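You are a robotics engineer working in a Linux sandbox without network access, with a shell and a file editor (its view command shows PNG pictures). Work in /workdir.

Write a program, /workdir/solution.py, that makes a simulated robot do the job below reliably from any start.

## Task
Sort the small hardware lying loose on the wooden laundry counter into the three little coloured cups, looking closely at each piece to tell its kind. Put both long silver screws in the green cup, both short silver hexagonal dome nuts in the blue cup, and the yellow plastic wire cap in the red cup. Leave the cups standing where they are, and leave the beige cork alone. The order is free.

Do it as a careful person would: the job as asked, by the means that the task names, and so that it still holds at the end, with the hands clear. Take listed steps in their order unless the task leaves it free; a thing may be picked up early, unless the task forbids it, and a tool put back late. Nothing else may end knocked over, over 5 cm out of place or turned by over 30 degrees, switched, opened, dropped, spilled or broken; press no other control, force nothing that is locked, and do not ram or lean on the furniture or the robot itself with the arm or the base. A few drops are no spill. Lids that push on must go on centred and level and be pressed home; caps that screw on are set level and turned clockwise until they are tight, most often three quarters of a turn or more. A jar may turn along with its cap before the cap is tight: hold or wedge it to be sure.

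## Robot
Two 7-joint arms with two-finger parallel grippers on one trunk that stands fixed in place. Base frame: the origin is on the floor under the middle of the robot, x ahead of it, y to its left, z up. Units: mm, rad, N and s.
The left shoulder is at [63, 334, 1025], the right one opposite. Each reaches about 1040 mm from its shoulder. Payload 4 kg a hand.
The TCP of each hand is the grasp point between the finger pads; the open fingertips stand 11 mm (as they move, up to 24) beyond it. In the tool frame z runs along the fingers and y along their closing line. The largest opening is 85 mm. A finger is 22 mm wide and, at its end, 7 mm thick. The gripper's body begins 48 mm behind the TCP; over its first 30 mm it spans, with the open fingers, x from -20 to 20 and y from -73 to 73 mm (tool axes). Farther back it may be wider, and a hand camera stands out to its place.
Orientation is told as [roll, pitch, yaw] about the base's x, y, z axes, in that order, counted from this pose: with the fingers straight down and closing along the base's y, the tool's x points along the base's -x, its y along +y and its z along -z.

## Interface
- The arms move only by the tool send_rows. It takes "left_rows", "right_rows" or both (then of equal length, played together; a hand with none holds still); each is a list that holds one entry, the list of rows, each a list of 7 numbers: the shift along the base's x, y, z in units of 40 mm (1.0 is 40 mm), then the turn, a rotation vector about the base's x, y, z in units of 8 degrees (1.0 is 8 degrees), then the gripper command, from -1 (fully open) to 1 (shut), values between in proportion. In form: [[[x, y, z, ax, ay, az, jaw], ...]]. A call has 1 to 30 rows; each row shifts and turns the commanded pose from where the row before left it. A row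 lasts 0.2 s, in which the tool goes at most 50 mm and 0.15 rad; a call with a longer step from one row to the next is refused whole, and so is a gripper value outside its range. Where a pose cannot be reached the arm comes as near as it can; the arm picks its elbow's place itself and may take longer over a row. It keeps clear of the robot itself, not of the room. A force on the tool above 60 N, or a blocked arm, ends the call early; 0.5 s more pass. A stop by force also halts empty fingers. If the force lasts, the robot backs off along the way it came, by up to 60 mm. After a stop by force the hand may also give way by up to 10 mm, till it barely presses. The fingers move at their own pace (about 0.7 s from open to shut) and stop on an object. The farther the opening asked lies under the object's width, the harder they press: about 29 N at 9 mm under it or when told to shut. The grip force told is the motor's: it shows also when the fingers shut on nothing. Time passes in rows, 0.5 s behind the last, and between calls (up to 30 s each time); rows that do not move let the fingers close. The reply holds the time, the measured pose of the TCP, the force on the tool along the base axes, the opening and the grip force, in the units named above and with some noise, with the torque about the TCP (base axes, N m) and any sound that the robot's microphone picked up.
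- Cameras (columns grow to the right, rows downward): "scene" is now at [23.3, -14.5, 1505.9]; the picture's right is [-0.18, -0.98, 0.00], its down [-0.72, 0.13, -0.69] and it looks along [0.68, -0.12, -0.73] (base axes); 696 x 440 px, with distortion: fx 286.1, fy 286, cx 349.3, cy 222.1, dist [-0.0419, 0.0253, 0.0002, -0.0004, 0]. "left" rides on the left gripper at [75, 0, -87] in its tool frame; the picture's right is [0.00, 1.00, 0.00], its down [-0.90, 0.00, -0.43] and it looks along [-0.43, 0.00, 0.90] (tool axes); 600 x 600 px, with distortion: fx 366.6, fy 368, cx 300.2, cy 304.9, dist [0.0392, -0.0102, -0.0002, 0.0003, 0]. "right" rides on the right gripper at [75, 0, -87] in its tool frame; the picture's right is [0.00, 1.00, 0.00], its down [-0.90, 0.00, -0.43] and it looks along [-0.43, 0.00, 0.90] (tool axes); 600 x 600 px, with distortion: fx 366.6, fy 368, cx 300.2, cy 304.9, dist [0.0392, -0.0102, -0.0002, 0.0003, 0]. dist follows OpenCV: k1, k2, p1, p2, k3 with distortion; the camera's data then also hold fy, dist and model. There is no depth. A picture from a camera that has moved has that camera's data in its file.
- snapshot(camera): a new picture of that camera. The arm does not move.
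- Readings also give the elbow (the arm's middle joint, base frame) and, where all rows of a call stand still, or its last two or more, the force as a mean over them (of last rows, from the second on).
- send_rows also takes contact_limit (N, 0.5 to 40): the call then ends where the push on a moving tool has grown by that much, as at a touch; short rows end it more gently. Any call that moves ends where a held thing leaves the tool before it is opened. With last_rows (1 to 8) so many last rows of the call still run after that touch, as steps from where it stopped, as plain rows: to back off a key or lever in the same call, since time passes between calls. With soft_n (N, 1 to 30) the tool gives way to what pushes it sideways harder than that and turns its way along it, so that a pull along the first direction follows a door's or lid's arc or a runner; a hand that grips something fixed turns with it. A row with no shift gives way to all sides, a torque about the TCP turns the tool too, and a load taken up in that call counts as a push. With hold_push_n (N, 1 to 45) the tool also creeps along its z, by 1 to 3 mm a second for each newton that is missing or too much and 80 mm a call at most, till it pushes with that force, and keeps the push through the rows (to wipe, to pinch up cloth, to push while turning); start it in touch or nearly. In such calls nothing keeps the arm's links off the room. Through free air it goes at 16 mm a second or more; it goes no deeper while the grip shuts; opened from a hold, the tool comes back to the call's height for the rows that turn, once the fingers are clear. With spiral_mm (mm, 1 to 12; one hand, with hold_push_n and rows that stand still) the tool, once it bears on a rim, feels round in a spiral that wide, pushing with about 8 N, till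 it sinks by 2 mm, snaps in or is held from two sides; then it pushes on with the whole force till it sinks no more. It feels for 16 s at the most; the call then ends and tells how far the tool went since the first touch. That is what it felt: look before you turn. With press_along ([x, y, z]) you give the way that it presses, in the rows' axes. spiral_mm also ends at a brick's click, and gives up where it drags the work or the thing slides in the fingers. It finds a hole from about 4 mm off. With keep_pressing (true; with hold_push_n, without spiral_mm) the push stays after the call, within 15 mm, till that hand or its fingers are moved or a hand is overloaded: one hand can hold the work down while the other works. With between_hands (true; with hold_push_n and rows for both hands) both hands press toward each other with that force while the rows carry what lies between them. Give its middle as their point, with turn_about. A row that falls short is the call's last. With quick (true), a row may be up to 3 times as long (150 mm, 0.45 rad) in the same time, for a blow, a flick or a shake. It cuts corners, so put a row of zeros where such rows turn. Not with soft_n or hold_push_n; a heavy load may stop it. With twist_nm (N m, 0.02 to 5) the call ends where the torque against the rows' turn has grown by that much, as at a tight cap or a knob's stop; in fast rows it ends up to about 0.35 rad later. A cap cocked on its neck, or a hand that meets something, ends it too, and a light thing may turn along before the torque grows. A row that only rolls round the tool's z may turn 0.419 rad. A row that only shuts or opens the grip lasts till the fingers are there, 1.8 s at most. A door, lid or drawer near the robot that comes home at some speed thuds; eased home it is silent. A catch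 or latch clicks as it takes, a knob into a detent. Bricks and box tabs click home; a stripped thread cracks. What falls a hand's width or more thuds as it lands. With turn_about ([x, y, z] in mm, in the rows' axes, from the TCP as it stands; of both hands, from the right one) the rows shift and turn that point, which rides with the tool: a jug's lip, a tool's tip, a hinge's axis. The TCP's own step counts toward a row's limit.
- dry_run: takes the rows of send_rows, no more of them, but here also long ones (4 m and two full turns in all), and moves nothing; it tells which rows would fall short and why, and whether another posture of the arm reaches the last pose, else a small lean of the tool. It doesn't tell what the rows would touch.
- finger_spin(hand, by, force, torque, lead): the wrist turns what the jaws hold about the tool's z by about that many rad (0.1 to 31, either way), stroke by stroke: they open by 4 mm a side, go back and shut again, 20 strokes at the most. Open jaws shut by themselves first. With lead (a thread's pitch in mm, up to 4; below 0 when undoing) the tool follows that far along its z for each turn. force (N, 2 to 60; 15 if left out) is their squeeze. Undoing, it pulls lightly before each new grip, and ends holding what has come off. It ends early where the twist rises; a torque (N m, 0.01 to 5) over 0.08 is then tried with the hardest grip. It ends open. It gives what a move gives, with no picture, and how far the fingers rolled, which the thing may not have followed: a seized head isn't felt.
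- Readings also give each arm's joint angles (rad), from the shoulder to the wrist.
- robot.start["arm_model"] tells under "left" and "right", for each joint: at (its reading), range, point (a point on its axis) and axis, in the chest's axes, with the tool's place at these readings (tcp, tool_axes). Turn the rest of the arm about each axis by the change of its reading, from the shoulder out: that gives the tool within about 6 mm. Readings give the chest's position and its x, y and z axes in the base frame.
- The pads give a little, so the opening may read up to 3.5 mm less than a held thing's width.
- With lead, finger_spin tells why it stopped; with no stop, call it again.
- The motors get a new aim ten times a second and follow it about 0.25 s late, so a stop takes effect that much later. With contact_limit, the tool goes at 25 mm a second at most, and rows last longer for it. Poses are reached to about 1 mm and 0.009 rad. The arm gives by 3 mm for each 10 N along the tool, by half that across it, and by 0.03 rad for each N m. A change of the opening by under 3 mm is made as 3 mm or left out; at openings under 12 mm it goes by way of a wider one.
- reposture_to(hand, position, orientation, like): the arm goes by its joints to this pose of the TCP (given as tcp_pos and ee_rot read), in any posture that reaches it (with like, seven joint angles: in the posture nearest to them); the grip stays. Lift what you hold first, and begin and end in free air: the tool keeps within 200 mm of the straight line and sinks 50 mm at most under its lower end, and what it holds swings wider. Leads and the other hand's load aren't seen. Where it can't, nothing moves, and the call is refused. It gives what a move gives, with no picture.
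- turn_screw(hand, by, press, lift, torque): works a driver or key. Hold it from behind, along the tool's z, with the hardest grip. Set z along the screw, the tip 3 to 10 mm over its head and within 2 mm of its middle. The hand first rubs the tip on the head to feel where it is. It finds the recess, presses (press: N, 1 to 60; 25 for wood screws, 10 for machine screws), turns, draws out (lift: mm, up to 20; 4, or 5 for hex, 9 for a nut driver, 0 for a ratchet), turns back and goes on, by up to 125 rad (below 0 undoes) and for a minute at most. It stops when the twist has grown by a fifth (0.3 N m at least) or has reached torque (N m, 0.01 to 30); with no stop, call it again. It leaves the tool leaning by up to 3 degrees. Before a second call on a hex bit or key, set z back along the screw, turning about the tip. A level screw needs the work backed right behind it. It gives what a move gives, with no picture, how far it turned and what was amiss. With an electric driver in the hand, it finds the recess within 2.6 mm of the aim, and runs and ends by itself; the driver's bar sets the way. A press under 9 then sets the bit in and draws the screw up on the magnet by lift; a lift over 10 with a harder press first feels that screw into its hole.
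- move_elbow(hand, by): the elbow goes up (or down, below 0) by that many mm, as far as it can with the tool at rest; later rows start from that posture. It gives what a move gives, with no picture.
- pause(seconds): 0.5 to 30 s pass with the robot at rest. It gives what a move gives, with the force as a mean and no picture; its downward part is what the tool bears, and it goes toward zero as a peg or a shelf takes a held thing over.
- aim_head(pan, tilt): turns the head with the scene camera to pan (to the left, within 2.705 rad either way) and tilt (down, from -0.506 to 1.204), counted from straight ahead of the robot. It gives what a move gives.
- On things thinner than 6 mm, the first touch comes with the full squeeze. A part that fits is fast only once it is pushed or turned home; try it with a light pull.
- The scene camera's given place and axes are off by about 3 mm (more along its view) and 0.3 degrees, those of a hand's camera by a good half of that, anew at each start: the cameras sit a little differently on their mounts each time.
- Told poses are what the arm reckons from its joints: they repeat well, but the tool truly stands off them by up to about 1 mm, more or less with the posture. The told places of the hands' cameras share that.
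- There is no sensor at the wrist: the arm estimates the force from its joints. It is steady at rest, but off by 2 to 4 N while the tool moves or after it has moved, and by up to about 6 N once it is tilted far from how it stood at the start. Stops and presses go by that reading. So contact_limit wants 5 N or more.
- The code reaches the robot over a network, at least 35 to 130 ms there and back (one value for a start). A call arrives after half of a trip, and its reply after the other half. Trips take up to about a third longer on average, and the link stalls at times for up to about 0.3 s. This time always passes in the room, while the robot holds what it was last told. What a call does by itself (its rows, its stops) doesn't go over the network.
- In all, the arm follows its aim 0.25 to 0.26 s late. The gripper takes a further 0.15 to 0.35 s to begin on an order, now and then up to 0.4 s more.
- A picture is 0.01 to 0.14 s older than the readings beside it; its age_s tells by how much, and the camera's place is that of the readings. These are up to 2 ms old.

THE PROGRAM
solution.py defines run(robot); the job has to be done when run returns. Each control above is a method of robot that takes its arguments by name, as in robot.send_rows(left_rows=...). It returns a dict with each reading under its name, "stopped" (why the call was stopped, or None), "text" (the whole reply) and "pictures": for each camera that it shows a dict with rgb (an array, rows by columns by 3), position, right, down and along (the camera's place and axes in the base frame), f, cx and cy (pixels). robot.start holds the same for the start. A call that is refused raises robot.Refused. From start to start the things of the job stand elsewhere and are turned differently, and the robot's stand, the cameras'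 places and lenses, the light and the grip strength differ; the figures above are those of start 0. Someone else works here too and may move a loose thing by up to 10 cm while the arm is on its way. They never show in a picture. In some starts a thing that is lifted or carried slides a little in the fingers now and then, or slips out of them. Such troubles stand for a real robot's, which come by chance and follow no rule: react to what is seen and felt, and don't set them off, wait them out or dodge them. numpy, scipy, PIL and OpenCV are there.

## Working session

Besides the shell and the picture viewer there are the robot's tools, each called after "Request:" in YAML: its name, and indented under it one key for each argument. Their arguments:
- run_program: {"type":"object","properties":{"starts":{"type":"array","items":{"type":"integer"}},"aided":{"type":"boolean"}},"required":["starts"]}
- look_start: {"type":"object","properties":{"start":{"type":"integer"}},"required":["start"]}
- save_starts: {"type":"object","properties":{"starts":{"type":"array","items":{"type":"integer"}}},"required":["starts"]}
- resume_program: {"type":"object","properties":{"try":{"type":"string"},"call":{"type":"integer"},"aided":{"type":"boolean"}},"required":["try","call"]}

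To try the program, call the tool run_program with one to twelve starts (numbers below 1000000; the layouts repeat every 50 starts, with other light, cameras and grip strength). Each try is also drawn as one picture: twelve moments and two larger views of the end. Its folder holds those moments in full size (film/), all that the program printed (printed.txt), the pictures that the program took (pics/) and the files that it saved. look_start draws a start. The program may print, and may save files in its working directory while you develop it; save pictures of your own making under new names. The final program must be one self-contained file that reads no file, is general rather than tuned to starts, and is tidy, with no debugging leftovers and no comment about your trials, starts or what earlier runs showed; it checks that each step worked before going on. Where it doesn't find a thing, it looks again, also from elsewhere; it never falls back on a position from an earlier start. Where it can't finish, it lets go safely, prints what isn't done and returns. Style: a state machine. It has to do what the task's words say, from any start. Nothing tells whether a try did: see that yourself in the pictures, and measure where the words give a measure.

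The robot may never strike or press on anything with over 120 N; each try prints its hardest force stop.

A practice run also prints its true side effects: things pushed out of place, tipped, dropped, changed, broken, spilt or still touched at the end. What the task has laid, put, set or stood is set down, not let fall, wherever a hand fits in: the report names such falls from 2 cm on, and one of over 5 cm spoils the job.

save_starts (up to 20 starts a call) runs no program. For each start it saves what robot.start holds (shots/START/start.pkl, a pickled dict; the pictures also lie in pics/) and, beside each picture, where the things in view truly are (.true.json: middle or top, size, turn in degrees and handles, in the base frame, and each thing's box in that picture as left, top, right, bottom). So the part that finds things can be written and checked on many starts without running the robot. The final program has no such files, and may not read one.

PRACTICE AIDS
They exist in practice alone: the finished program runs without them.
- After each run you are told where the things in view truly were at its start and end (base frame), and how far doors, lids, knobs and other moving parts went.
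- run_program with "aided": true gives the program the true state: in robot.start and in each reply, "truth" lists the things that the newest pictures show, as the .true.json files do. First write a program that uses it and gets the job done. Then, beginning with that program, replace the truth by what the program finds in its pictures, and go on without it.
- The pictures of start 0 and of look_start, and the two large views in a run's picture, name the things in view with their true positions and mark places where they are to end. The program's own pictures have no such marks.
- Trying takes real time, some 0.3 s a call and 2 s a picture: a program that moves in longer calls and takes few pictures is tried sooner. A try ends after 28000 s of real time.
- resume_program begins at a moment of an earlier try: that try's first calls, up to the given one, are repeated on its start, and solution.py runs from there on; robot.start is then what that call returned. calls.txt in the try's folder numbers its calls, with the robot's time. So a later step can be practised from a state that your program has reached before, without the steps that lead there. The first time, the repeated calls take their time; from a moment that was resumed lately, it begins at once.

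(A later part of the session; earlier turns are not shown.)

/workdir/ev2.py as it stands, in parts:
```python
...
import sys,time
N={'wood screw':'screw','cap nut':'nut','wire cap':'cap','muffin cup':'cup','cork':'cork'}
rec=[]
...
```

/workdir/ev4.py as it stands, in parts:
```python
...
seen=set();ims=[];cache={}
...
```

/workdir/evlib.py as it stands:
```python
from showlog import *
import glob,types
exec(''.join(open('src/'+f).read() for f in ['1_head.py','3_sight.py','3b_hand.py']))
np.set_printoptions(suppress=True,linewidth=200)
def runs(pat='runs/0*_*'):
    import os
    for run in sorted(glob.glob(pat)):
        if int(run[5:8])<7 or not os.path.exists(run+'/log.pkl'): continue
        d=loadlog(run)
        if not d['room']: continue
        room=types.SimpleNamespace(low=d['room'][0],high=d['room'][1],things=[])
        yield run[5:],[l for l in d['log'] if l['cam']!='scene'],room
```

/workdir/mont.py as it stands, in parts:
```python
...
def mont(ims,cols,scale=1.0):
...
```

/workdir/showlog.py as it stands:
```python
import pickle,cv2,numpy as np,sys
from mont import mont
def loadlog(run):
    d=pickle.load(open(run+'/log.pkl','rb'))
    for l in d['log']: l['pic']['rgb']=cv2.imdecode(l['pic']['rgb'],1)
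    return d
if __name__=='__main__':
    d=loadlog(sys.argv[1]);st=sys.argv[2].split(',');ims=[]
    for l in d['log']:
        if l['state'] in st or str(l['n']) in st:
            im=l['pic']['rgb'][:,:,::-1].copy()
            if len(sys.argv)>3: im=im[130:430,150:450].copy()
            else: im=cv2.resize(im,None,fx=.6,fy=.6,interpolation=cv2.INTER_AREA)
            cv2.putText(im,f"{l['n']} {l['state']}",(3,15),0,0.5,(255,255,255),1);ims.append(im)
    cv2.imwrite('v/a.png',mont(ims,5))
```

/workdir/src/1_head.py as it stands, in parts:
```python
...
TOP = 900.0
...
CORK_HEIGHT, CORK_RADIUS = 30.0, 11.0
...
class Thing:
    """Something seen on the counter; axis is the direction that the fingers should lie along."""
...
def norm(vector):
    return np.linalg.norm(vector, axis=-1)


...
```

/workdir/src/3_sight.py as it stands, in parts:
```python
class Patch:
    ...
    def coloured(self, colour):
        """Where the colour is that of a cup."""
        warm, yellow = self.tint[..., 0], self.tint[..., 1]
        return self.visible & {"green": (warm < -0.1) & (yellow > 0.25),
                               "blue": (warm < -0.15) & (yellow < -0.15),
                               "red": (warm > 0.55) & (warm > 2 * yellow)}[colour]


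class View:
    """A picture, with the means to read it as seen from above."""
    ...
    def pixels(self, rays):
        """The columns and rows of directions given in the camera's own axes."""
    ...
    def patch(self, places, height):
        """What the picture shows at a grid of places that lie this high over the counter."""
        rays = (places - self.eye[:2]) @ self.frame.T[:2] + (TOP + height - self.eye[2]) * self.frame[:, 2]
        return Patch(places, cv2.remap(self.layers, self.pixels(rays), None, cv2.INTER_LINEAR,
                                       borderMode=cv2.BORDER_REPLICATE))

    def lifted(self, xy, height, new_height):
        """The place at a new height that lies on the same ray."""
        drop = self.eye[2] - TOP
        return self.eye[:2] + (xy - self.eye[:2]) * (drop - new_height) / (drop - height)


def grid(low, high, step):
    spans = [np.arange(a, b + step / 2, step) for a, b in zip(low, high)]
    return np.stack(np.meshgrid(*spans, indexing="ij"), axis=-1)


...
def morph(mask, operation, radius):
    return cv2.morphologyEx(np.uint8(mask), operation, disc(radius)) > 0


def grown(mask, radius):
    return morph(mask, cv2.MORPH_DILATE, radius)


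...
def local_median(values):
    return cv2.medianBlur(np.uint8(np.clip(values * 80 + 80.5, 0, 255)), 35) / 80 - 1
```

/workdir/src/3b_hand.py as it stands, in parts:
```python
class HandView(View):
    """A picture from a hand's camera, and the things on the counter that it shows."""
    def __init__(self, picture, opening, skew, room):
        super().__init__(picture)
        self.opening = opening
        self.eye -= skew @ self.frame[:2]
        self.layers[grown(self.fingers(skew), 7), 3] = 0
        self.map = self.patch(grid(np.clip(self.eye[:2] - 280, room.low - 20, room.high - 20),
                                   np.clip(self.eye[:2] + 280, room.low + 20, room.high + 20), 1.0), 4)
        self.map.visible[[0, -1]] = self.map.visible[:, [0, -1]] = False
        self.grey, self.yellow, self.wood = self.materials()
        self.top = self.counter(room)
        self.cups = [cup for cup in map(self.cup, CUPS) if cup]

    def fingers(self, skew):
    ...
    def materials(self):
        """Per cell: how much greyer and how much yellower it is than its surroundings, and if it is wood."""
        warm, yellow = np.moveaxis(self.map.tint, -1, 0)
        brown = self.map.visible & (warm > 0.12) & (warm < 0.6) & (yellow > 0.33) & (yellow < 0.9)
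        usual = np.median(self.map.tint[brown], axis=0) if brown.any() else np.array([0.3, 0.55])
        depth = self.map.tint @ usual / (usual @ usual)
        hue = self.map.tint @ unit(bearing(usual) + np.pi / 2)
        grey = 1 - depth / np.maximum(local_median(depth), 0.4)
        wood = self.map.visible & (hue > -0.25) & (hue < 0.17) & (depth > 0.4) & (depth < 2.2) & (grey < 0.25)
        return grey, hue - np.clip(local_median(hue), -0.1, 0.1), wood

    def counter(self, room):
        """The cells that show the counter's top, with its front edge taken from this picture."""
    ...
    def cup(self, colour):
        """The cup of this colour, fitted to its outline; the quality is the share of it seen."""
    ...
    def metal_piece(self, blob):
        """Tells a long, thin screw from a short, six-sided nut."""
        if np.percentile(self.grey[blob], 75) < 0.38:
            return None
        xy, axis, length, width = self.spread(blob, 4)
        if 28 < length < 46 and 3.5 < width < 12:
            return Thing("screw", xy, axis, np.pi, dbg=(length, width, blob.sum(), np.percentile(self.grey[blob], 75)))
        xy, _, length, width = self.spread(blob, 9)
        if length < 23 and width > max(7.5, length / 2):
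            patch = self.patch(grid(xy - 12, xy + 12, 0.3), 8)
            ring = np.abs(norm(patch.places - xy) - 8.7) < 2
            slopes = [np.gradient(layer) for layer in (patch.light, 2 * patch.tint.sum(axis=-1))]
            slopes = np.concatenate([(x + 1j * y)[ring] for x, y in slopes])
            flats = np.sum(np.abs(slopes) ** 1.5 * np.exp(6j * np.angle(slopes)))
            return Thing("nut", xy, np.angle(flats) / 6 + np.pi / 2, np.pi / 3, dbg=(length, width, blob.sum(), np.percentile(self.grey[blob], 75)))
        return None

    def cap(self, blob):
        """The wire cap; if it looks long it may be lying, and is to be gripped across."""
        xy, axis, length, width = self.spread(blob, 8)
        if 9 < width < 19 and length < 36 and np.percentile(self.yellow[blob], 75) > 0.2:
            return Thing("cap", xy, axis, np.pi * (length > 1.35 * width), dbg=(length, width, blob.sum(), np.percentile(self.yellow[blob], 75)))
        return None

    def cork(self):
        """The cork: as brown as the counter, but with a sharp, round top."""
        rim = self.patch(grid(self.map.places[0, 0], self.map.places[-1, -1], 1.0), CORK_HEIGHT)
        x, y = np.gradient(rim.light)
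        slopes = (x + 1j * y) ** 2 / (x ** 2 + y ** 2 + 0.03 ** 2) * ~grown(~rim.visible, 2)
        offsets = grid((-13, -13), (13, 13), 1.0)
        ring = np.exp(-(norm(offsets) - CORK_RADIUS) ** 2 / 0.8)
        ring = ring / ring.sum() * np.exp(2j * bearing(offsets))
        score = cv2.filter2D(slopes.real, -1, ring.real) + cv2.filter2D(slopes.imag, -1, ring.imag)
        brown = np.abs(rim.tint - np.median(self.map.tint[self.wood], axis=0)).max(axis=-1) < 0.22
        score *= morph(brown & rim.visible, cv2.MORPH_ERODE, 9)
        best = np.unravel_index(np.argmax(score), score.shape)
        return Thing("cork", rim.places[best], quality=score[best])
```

View /workdir/v/a.png

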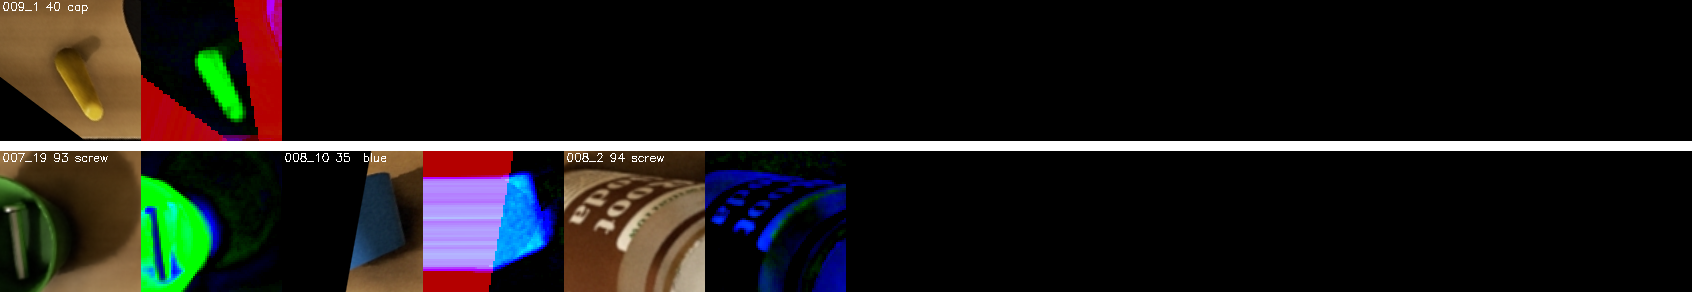

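```bash
cd /workdir; python3 - <<'E'
s=open('src/3b_hand.py').read()
s=s.replace('''        wood = self.map.visible & (hue > -0.25) & (hue < 0.17) & (depth > 0.4) & (depth < 2.2) & (grey < 0.25)
        return grey, hue - np.clip(local_median(hue), -0.1, 0.1), wood
''','''        wood = self.map.visible & (hue > -0.25) & (hue < 0.17) & (depth > 0.4) & (depth < 2.2) & (grey < 0.25)
        self.plain = morph(wood & (np.abs(hue) < 0.11) & (depth > 0.66) & (depth < 1.6), cv2.MORPH_OPEN, 4)
        return grey, hue - np.clip(local_median(hue), -0.1, 0.1), wood
''')
s+='''
    def read(self, mask, places):
        """A mask of this view's cells, looked up at other places."""
        index = np.float32(places - self.map.places[0, 0])[..., ::-1]
        return cv2.remap(np.uint8(mask), index.copy(), None, cv2.INTER_NEAREST) > 0
'''
open('src/3b_hand.py','w').write(s)
E
cat > ev5.py <<'E'
from evlib import *
ims=[];done=set()
for name,log,room in runs(sys.argv[1]):
    if name.split('_')[1] in done: continue
    done.add(name.split('_')[1])
    cells=grid(room.low-20,room.high+20,2.);seen=np.zeros(cells.shape[:2],bool);bare=seen.copy()
    for l in log:
        if l['opening']>80 and (l['state']=='SURVEY' or len(sys.argv)>2):
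            v=HandView(l['pic'],l['opening'],np.zeros(2),room);seen|=v.read(v.top,cells);bare|=v.read(v.plain&v.top,cells)
    cl=seen&~bare
    tall=morph(morph(cl,cv2.MORPH_CLOSE,2),cv2.MORPH_OPEN,11)
    im=np.zeros(seen.shape+(3,),np.uint8);im[bare]=(60,110,150);im[cl]=(200,200,200);im[tall]=(0,0,255)
    T={tuple(t['centre']):t for l in log for t in l['truth'] or [] if t['name'].endswith(' can')}
    for c in T:
        p=(np.array(c[:2])-cells[0,0])/2;cv2.circle(im,(int(p[1]),int(p[0])),16,(0,255,0),1)
    im=im[::-1,::-1].copy();cv2.putText(im,name,(3,15),0,0.5,(255,255,255),1);ims.append(im)
cv2.imwrite('v/a.png',mont(ims,3))
E
python3 ev5.py 'runs/00*'; python3 ev4.py "r['kind']=='cork' and r['vis']" b
```

```text
(no output)
```

View /workdir/v/a.png

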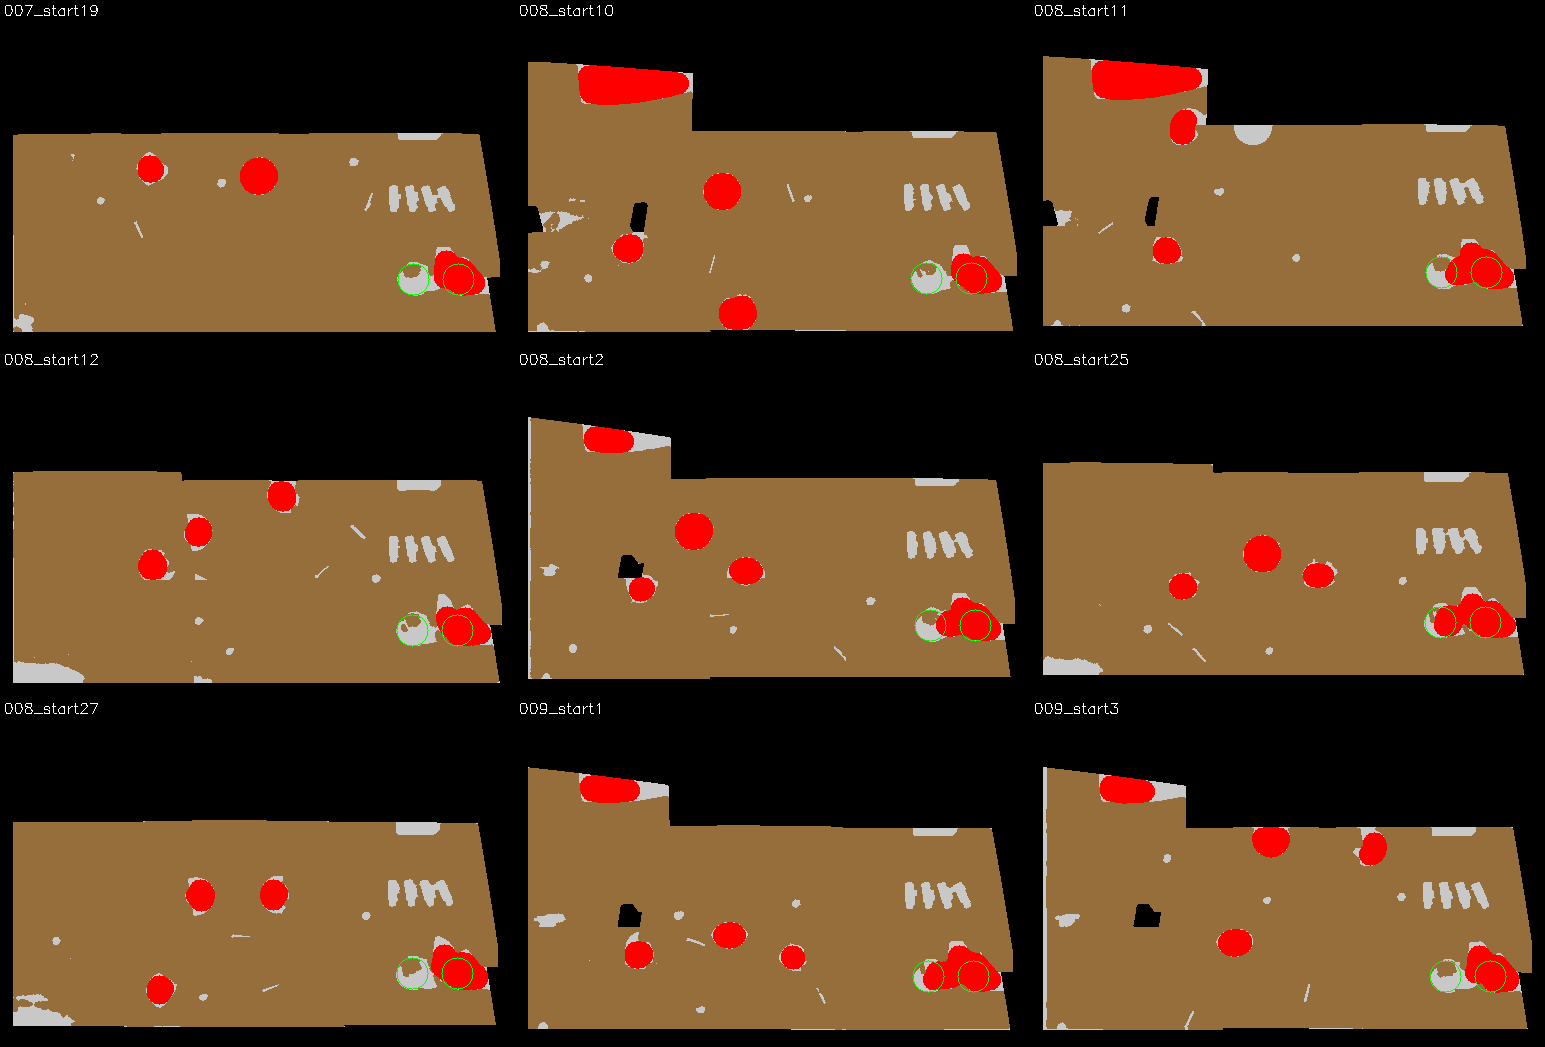

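View /workdir/v/b.png

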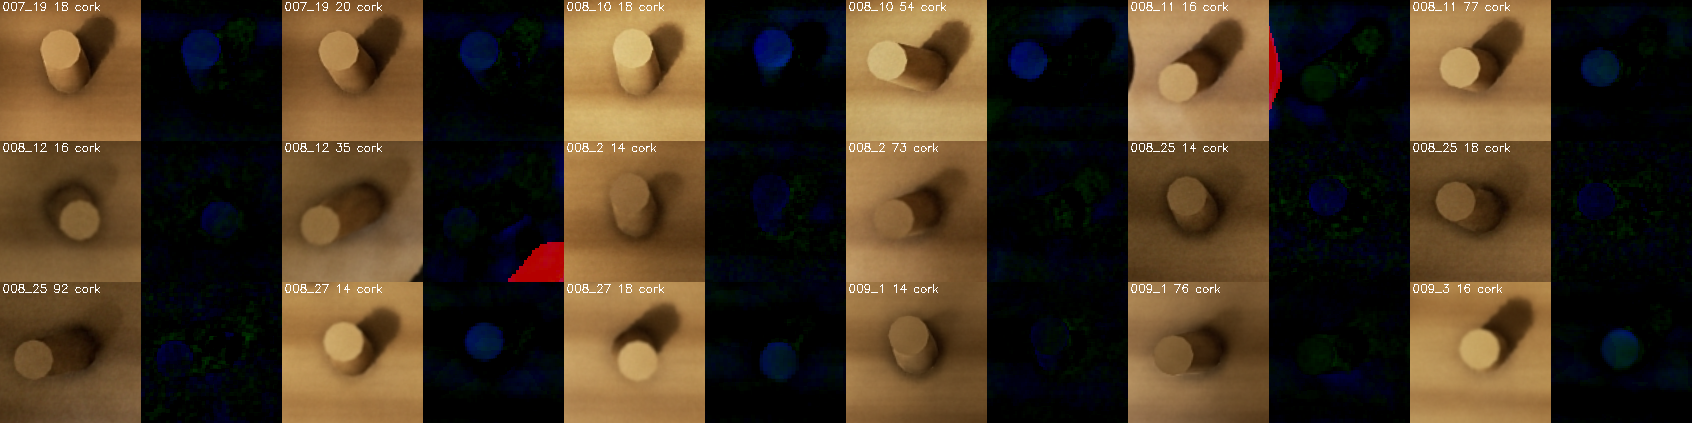

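```bash
cd /workdir; cat > ev6.py <<'E'
from evlib import *
ims=[]
for r in ['008_start10','008_start27','009_start3']:
  for name,log,room in runs('runs/'+r):
    for l in log[:2]:
        v=HandView(l['pic'],l['opening'],np.zeros(2),room)
        G=v.map.places;rays=(G-v.eye[:2])@v.frame.T[:2]+(TOP+4-v.eye[2])*v.frame[:,2]
        im=cv2.remap(l['pic']['rgb'],v.pixels(rays),None,1)[:,:,::-1].copy()
        cs,_=cv2.findContours(np.uint8(v.plain),cv2.RETR_LIST,cv2.CHAIN_APPROX_NONE);cv2.drawContours(im,cs,-1,(255,255,0),1)
        ims.append(cv2.resize(im[:300,:330][::-1,::-1],None,fx=1.5,fy=1.5))
cv2.imwrite('v/a.png',mont(ims,3))
E
python3 ev6.py
```

```text
(no output)
```

View /workdir/v/a.png

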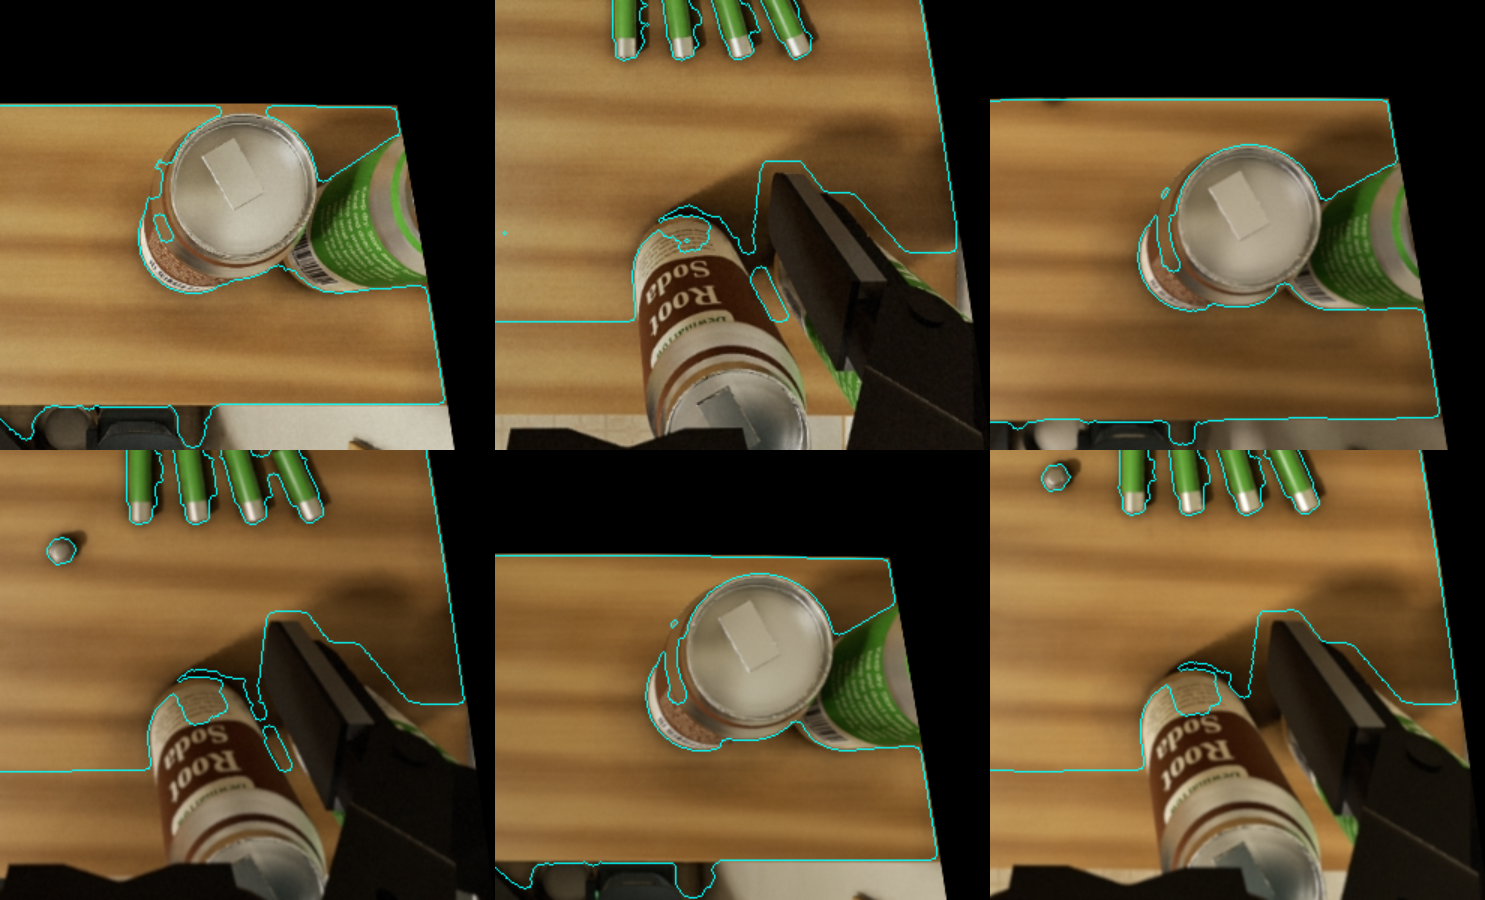

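```bash
cd /workdir; python3 - <<'E'
def sub(f,a,b):
    s=open(f).read(); assert s.count(a)==1,(f,a,s.count(a)); open(f,'w').write(s.replace(a,b))
f='src/3b_hand.py'
sub(f,'''        self.plain = morph(wood & (np.abs(hue) < 0.11) & (depth > 0.66) & (depth < 1.6), cv2.MORPH_OPEN, 4)
''','''        plain = wood & (np.abs(hue) < 0.11) & (depth > 0.62) & (depth < 1.7)
        bulky = morph(self.top & ~plain, cv2.MORPH_OPEN, 12)
        self.plain = morph(plain & ~(grown(bulky, 30) & (depth < 0.9)), cv2.MORPH_OPEN, 5)
''')
sub(f,'''        self.grey, self.yellow, self.wood = self.materials()
        self.top = self.counter(room)
''','''        self.top = self.counter(room)
        self.grey, self.yellow, self.wood = self.materials()
''')
sub(f,"(norm(offsets) - CORK_RADIUS) ** 2","(norm(offsets) - 8.8) ** 2")
sub(f,"cv2.MORPH_ERODE, 9)","cv2.MORPH_ERODE, 7)")
sub(f,'''            return Thing("nut", xy, np.angle(flats) / 6 + np.pi / 2, np.pi / 3, dbg=(length, width, blob.sum(), np.percentile(self.grey[blob], 75)))''',
'''            return Thing("nut", xy, np.angle(flats) / 6 + np.pi / 2, np.pi / 3, dbg=(length, width, blob.sum(), np.percentile(self.grey[blob], 75), patch.light[norm(patch.places - xy) < 6.5].std(), abs(flats) / np.sum(np.abs(slopes) ** 1.5)))''')
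E
sed -i 's/cv2.MORPH_CLOSE,2),cv2.MORPH_OPEN,11/cv2.MORPH_CLOSE,3),cv2.MORPH_OPEN,10/' ev5.py
python3 ev5.py 'runs/00*' all; cp v/a.png v/c.png; python3 ev2.py; python3 ev3.py | grep -v "^screw\|^cap\|^cup" | cut -c1-300
cat > ev7.py <<'E'
from evlib import *
o=[]
for name,log,room in runs():
    c=[t for l in log for t in l['truth'] or [] if t['name']=='cork']
    if not c: continue
    c=np.array(c[0]['centre'][:2])
    for l in log:
        v=View(l['pic']);P=v.patch(grid(c-4,c+4,1),30)
        if not P.visible.all():continue
        v=HandView(l['pic'],l['opening'],np.zeros(2),room);P=v.patch(grid(c-4,c+4,1),30)
        if not P.visible.all():continue
        m=norm(v.map.places-v.lifted(c,30,4))<6
        if m.any(): o.append((np.percentile(v.grey[m],75),np.percentile(v.yellow[m],75),P.light.std()))
print(len(o),np.percentile(o,[0,50,90,100],axis=0).round(3))
E
python3 ev7.py
```

```text
nut SURVEY got 34/34 all 36/156 err [0.   0.34] [1.16 1.29] [2.83 3.09] yaw -0.2 2.4 10 dbg [15.58 17.93] [12.96 16.86] [175. 242.] [0.55 0.95] [0.16 0.54] [0.15 0.47]
nut INSPECT got 38/38 all 38/38 err [0.4 0.1] [1.15 0.46] [2.04 1.25] yaw 0.8 4.9 30 dbg [13.74 17.76] [10.14 16.45] [127. 246.] [0.55 0.69] [0.16 0.26] [0.23 0.54]
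nut APPROACH got 28/28 all 28/29 err [-0.36 -0.77] [0.96 0.87] [3.56 2.02] yaw 0.2 2.7 14 dbg [12.27 16.83] [10.27 16.2 ] [105. 238.] [0.58 0.77] [0.31 0.52] [0.07 0.49]
cork SURVEY got 13/14 all 13/78 err [-0.06 -0.26] [1.27 0.82] [2.83 1.41] yaw 0.0 0.0 0 dbg [0.5  0.59 0.76]
cork INSPECT got 2/2 all 2/2 err [-1.  -0.5] [0.4 0.5] [1.4 1. ] yaw 0.0 0.0 0 dbg [0.82 0.82 0.83]
missed [('008_start12', 35, 'cup', 4), ('008_start12', 54, 'cup', 19), ('008_start12', 73, 'cup', 36), ('008_start12', 92, 'cup', 36), ('009_start1', 40, 'cap', 49)]
007_start19 93 INSPECT false screw [ 821. -219.] 1.0 [28.93  7.72 62.    0.4 ]
008_start10 35 CONFIRM false blue [805.  92.] 0.22 []
008_start2 94 INSPECT false screw [ 567. -539.] 1.0 [ 30.91   8.01 154.     0.59]
009_start2 98 INSPECT false screw [ 566. -540.] 1.0 [ 31.38   8.36 162.     0.58]
false cork 172 [0.35 0.53 0.62 0.65]
51 [[-0.292 -0.003  0.012]
 [ 0.091  0.024  0.021]
 [ 0.245  0.044  0.038]
 [ 0.26   0.056  0.061]]
```

View /workdir/v/c.png

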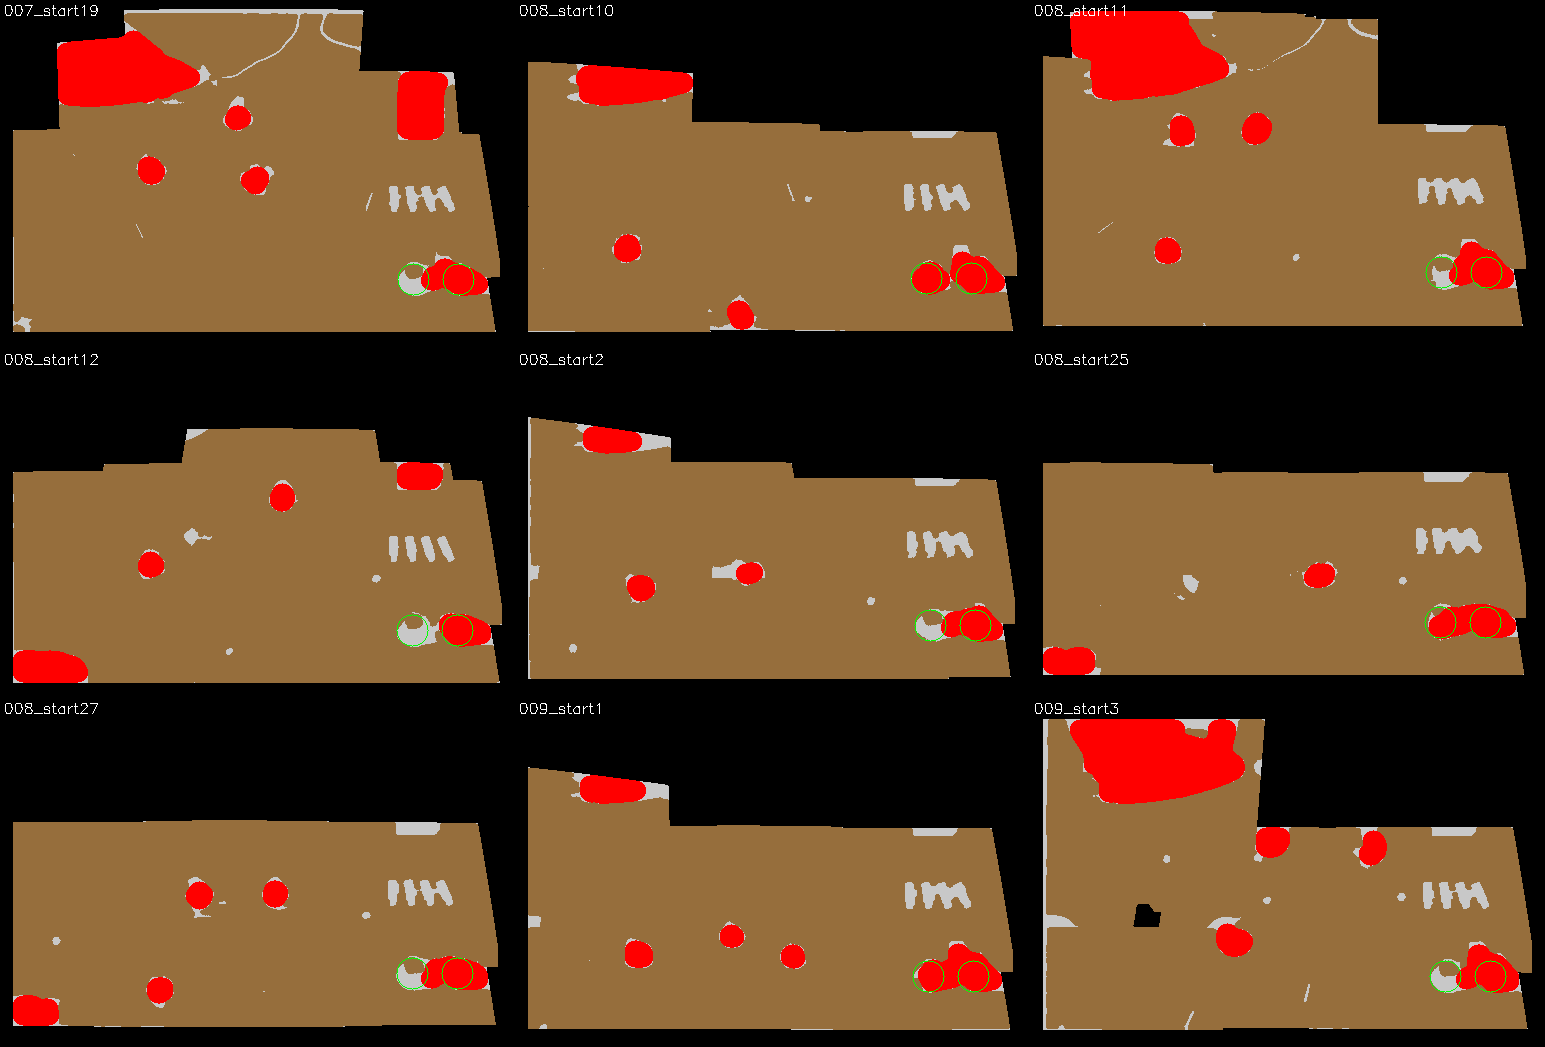

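```bash
cd /workdir; python3 - <<'E'
def sub(f,a,b):
    s=open(f).read(); assert s.count(a)==1,(f,a,s.count(a)); open(f,'w').write(s.replace(a,b))
f='src/3b_hand.py'
sub(f,'''        plain = wood & (np.abs(hue) < 0.11) & (depth > 0.62) & (depth < 1.7)
        bulky = morph(self.top & ~plain, cv2.MORPH_OPEN, 12)
        self.plain = morph(plain & ~(grown(bulky, 30) & (depth < 0.9)), cv2.MORPH_OPEN, 5)
''','''        self.plain = morph(wood & (np.abs(hue) < 0.11) & (depth > 0.64) & (depth < 1.7), cv2.MORPH_OPEN, 5)
''')
sub('ev5.py',"tall=morph(morph(cl,cv2.MORPH_CLOSE,3),cv2.MORPH_OPEN,10)","""for t in {tuple(t['centre']) for l in log for t in l['truth'] or [] if t['name']=='muffin cup'}: cl&=norm(cells-t[:2])>39
    tall=morph(cl&grown(morph(cl,cv2.MORPH_OPEN,7),15),cv2.MORPH_CLOSE,12)""")
E
python3 ev5.py 'runs/00*' all; python3 ev4.py "r['kind']=='false cork' and r['q']>0.5" b;  python3 -c "
import cv2,numpy as np
a=cv2.imread('v/a.png');b=cv2.imread('v/b.png');from mont import mont
cv2.imwrite('v/a.png',np.vstack([np.pad(a,((0,0),(0,1692-a.shape[1]),(0,0))),b[:423]]))"
```

```text
(no output)
```

View /workdir/v/a.png

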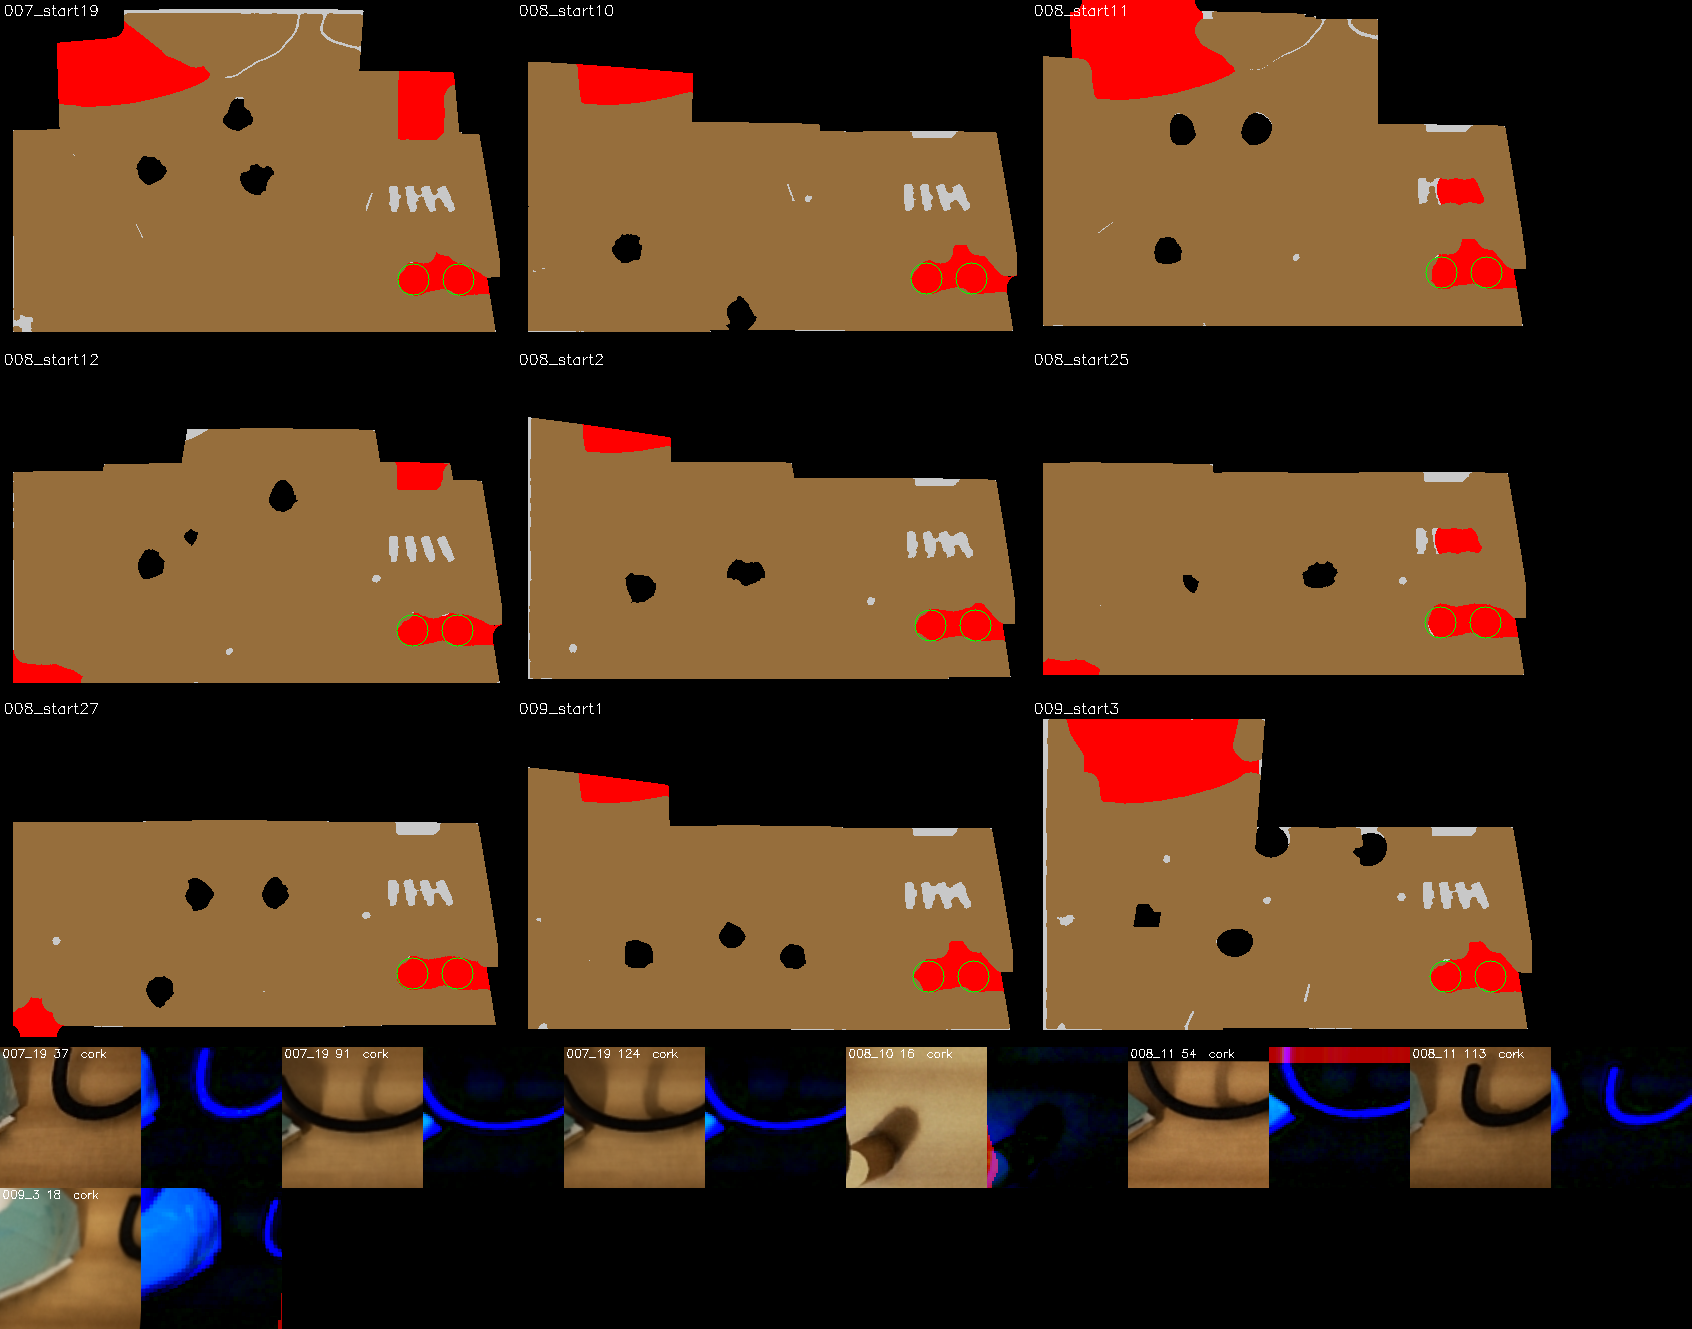

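```bash
cd /workdir; cat >> src/3b_hand.py <<'E'

    def contents(self, cup):
        """The area in mm2 that things inside a cup take up, seen from above."""
        patch = self.patch(grid(cup.xy - 24, cup.xy + 24, 0.5), 12)
        inside = patch.visible & (norm(patch.places - cup.xy) < 24)
        own = np.median(patch.tint[inside & patch.coloured(cup.name)], axis=0)
        other = patch.tint @ own / (own @ own) < 0.55
        self.dbg = morph(inside & other & (patch.light > np.median(patch.light[inside]) + 0.15), cv2.MORPH_OPEN, 1)
        return self.dbg.sum() / 4
E
cat > ev8.py <<'E'
from evlib import *
ims=[];o={}
for name,log,room in runs(sys.argv[1]):
    for l in log:
        if l['state'] not in('CONFIRM','CHECK_CUP','COUNT'): continue
        v=HandView(l['pic'],l['opening'],np.zeros(2),room)
        for c in v.cups:
            if norm(c.xy-v.eye[:2])>90 or c.quality<0.7: continue
            a=v.contents(c);n=sum(t['name'] in('wood screw','cap nut','wire cap') and norm(np.array(t['centre'][:2])-c.xy)<26 for t in l['truth'] or [])
            G=grid(c.xy-24,c.xy+24,.5);rays=(G-v.eye[:2])@v.frame.T[:2]+(TOP+12-v.eye[2])*v.frame[:,2]
            im=cv2.remap(l['pic']['rgb'],v.pixels(rays),None,1)[:,:,::-1].copy();m=im.copy();m[v.dbg]=(255,0,255)
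            im=np.hstack([im,m]);cv2.putText(im,f"{name[9:]} n{n} {a:.0f}",(2,10),0,0.4,(255,255,255),1);ims.append(im)
            o.setdefault((c.name,n),[]).append(int(a))
for k in sorted(o):print(k,sorted(o[k]))
cv2.imwrite('v/a.png',mont(ims[:72],9))
E
python3 ev8.py 'runs/00*'
```

```text
('blue', np.int64(1)) [122, 123, 130, 131, 211, 217, 219, 228, 229, 230, 232, 234]
('blue', np.int64(2)) [269, 274, 313, 315, 345, 350, 355, 365, 393, 434]
('green', np.int64(1)) [111, 113, 129, 139, 139, 164, 177, 184, 187, 192, 198, 209, 210, 241]
('green', np.int64(2)) [202, 224, 234, 241, 260, 272, 285, 289, 301, 305, 310, 322, 328]
('red', np.int64(0)) [0]
('red', np.int64(1)) [60, 74, 84, 88, 88, 95, 95, 100, 102, 113, 114, 114, 209]
```

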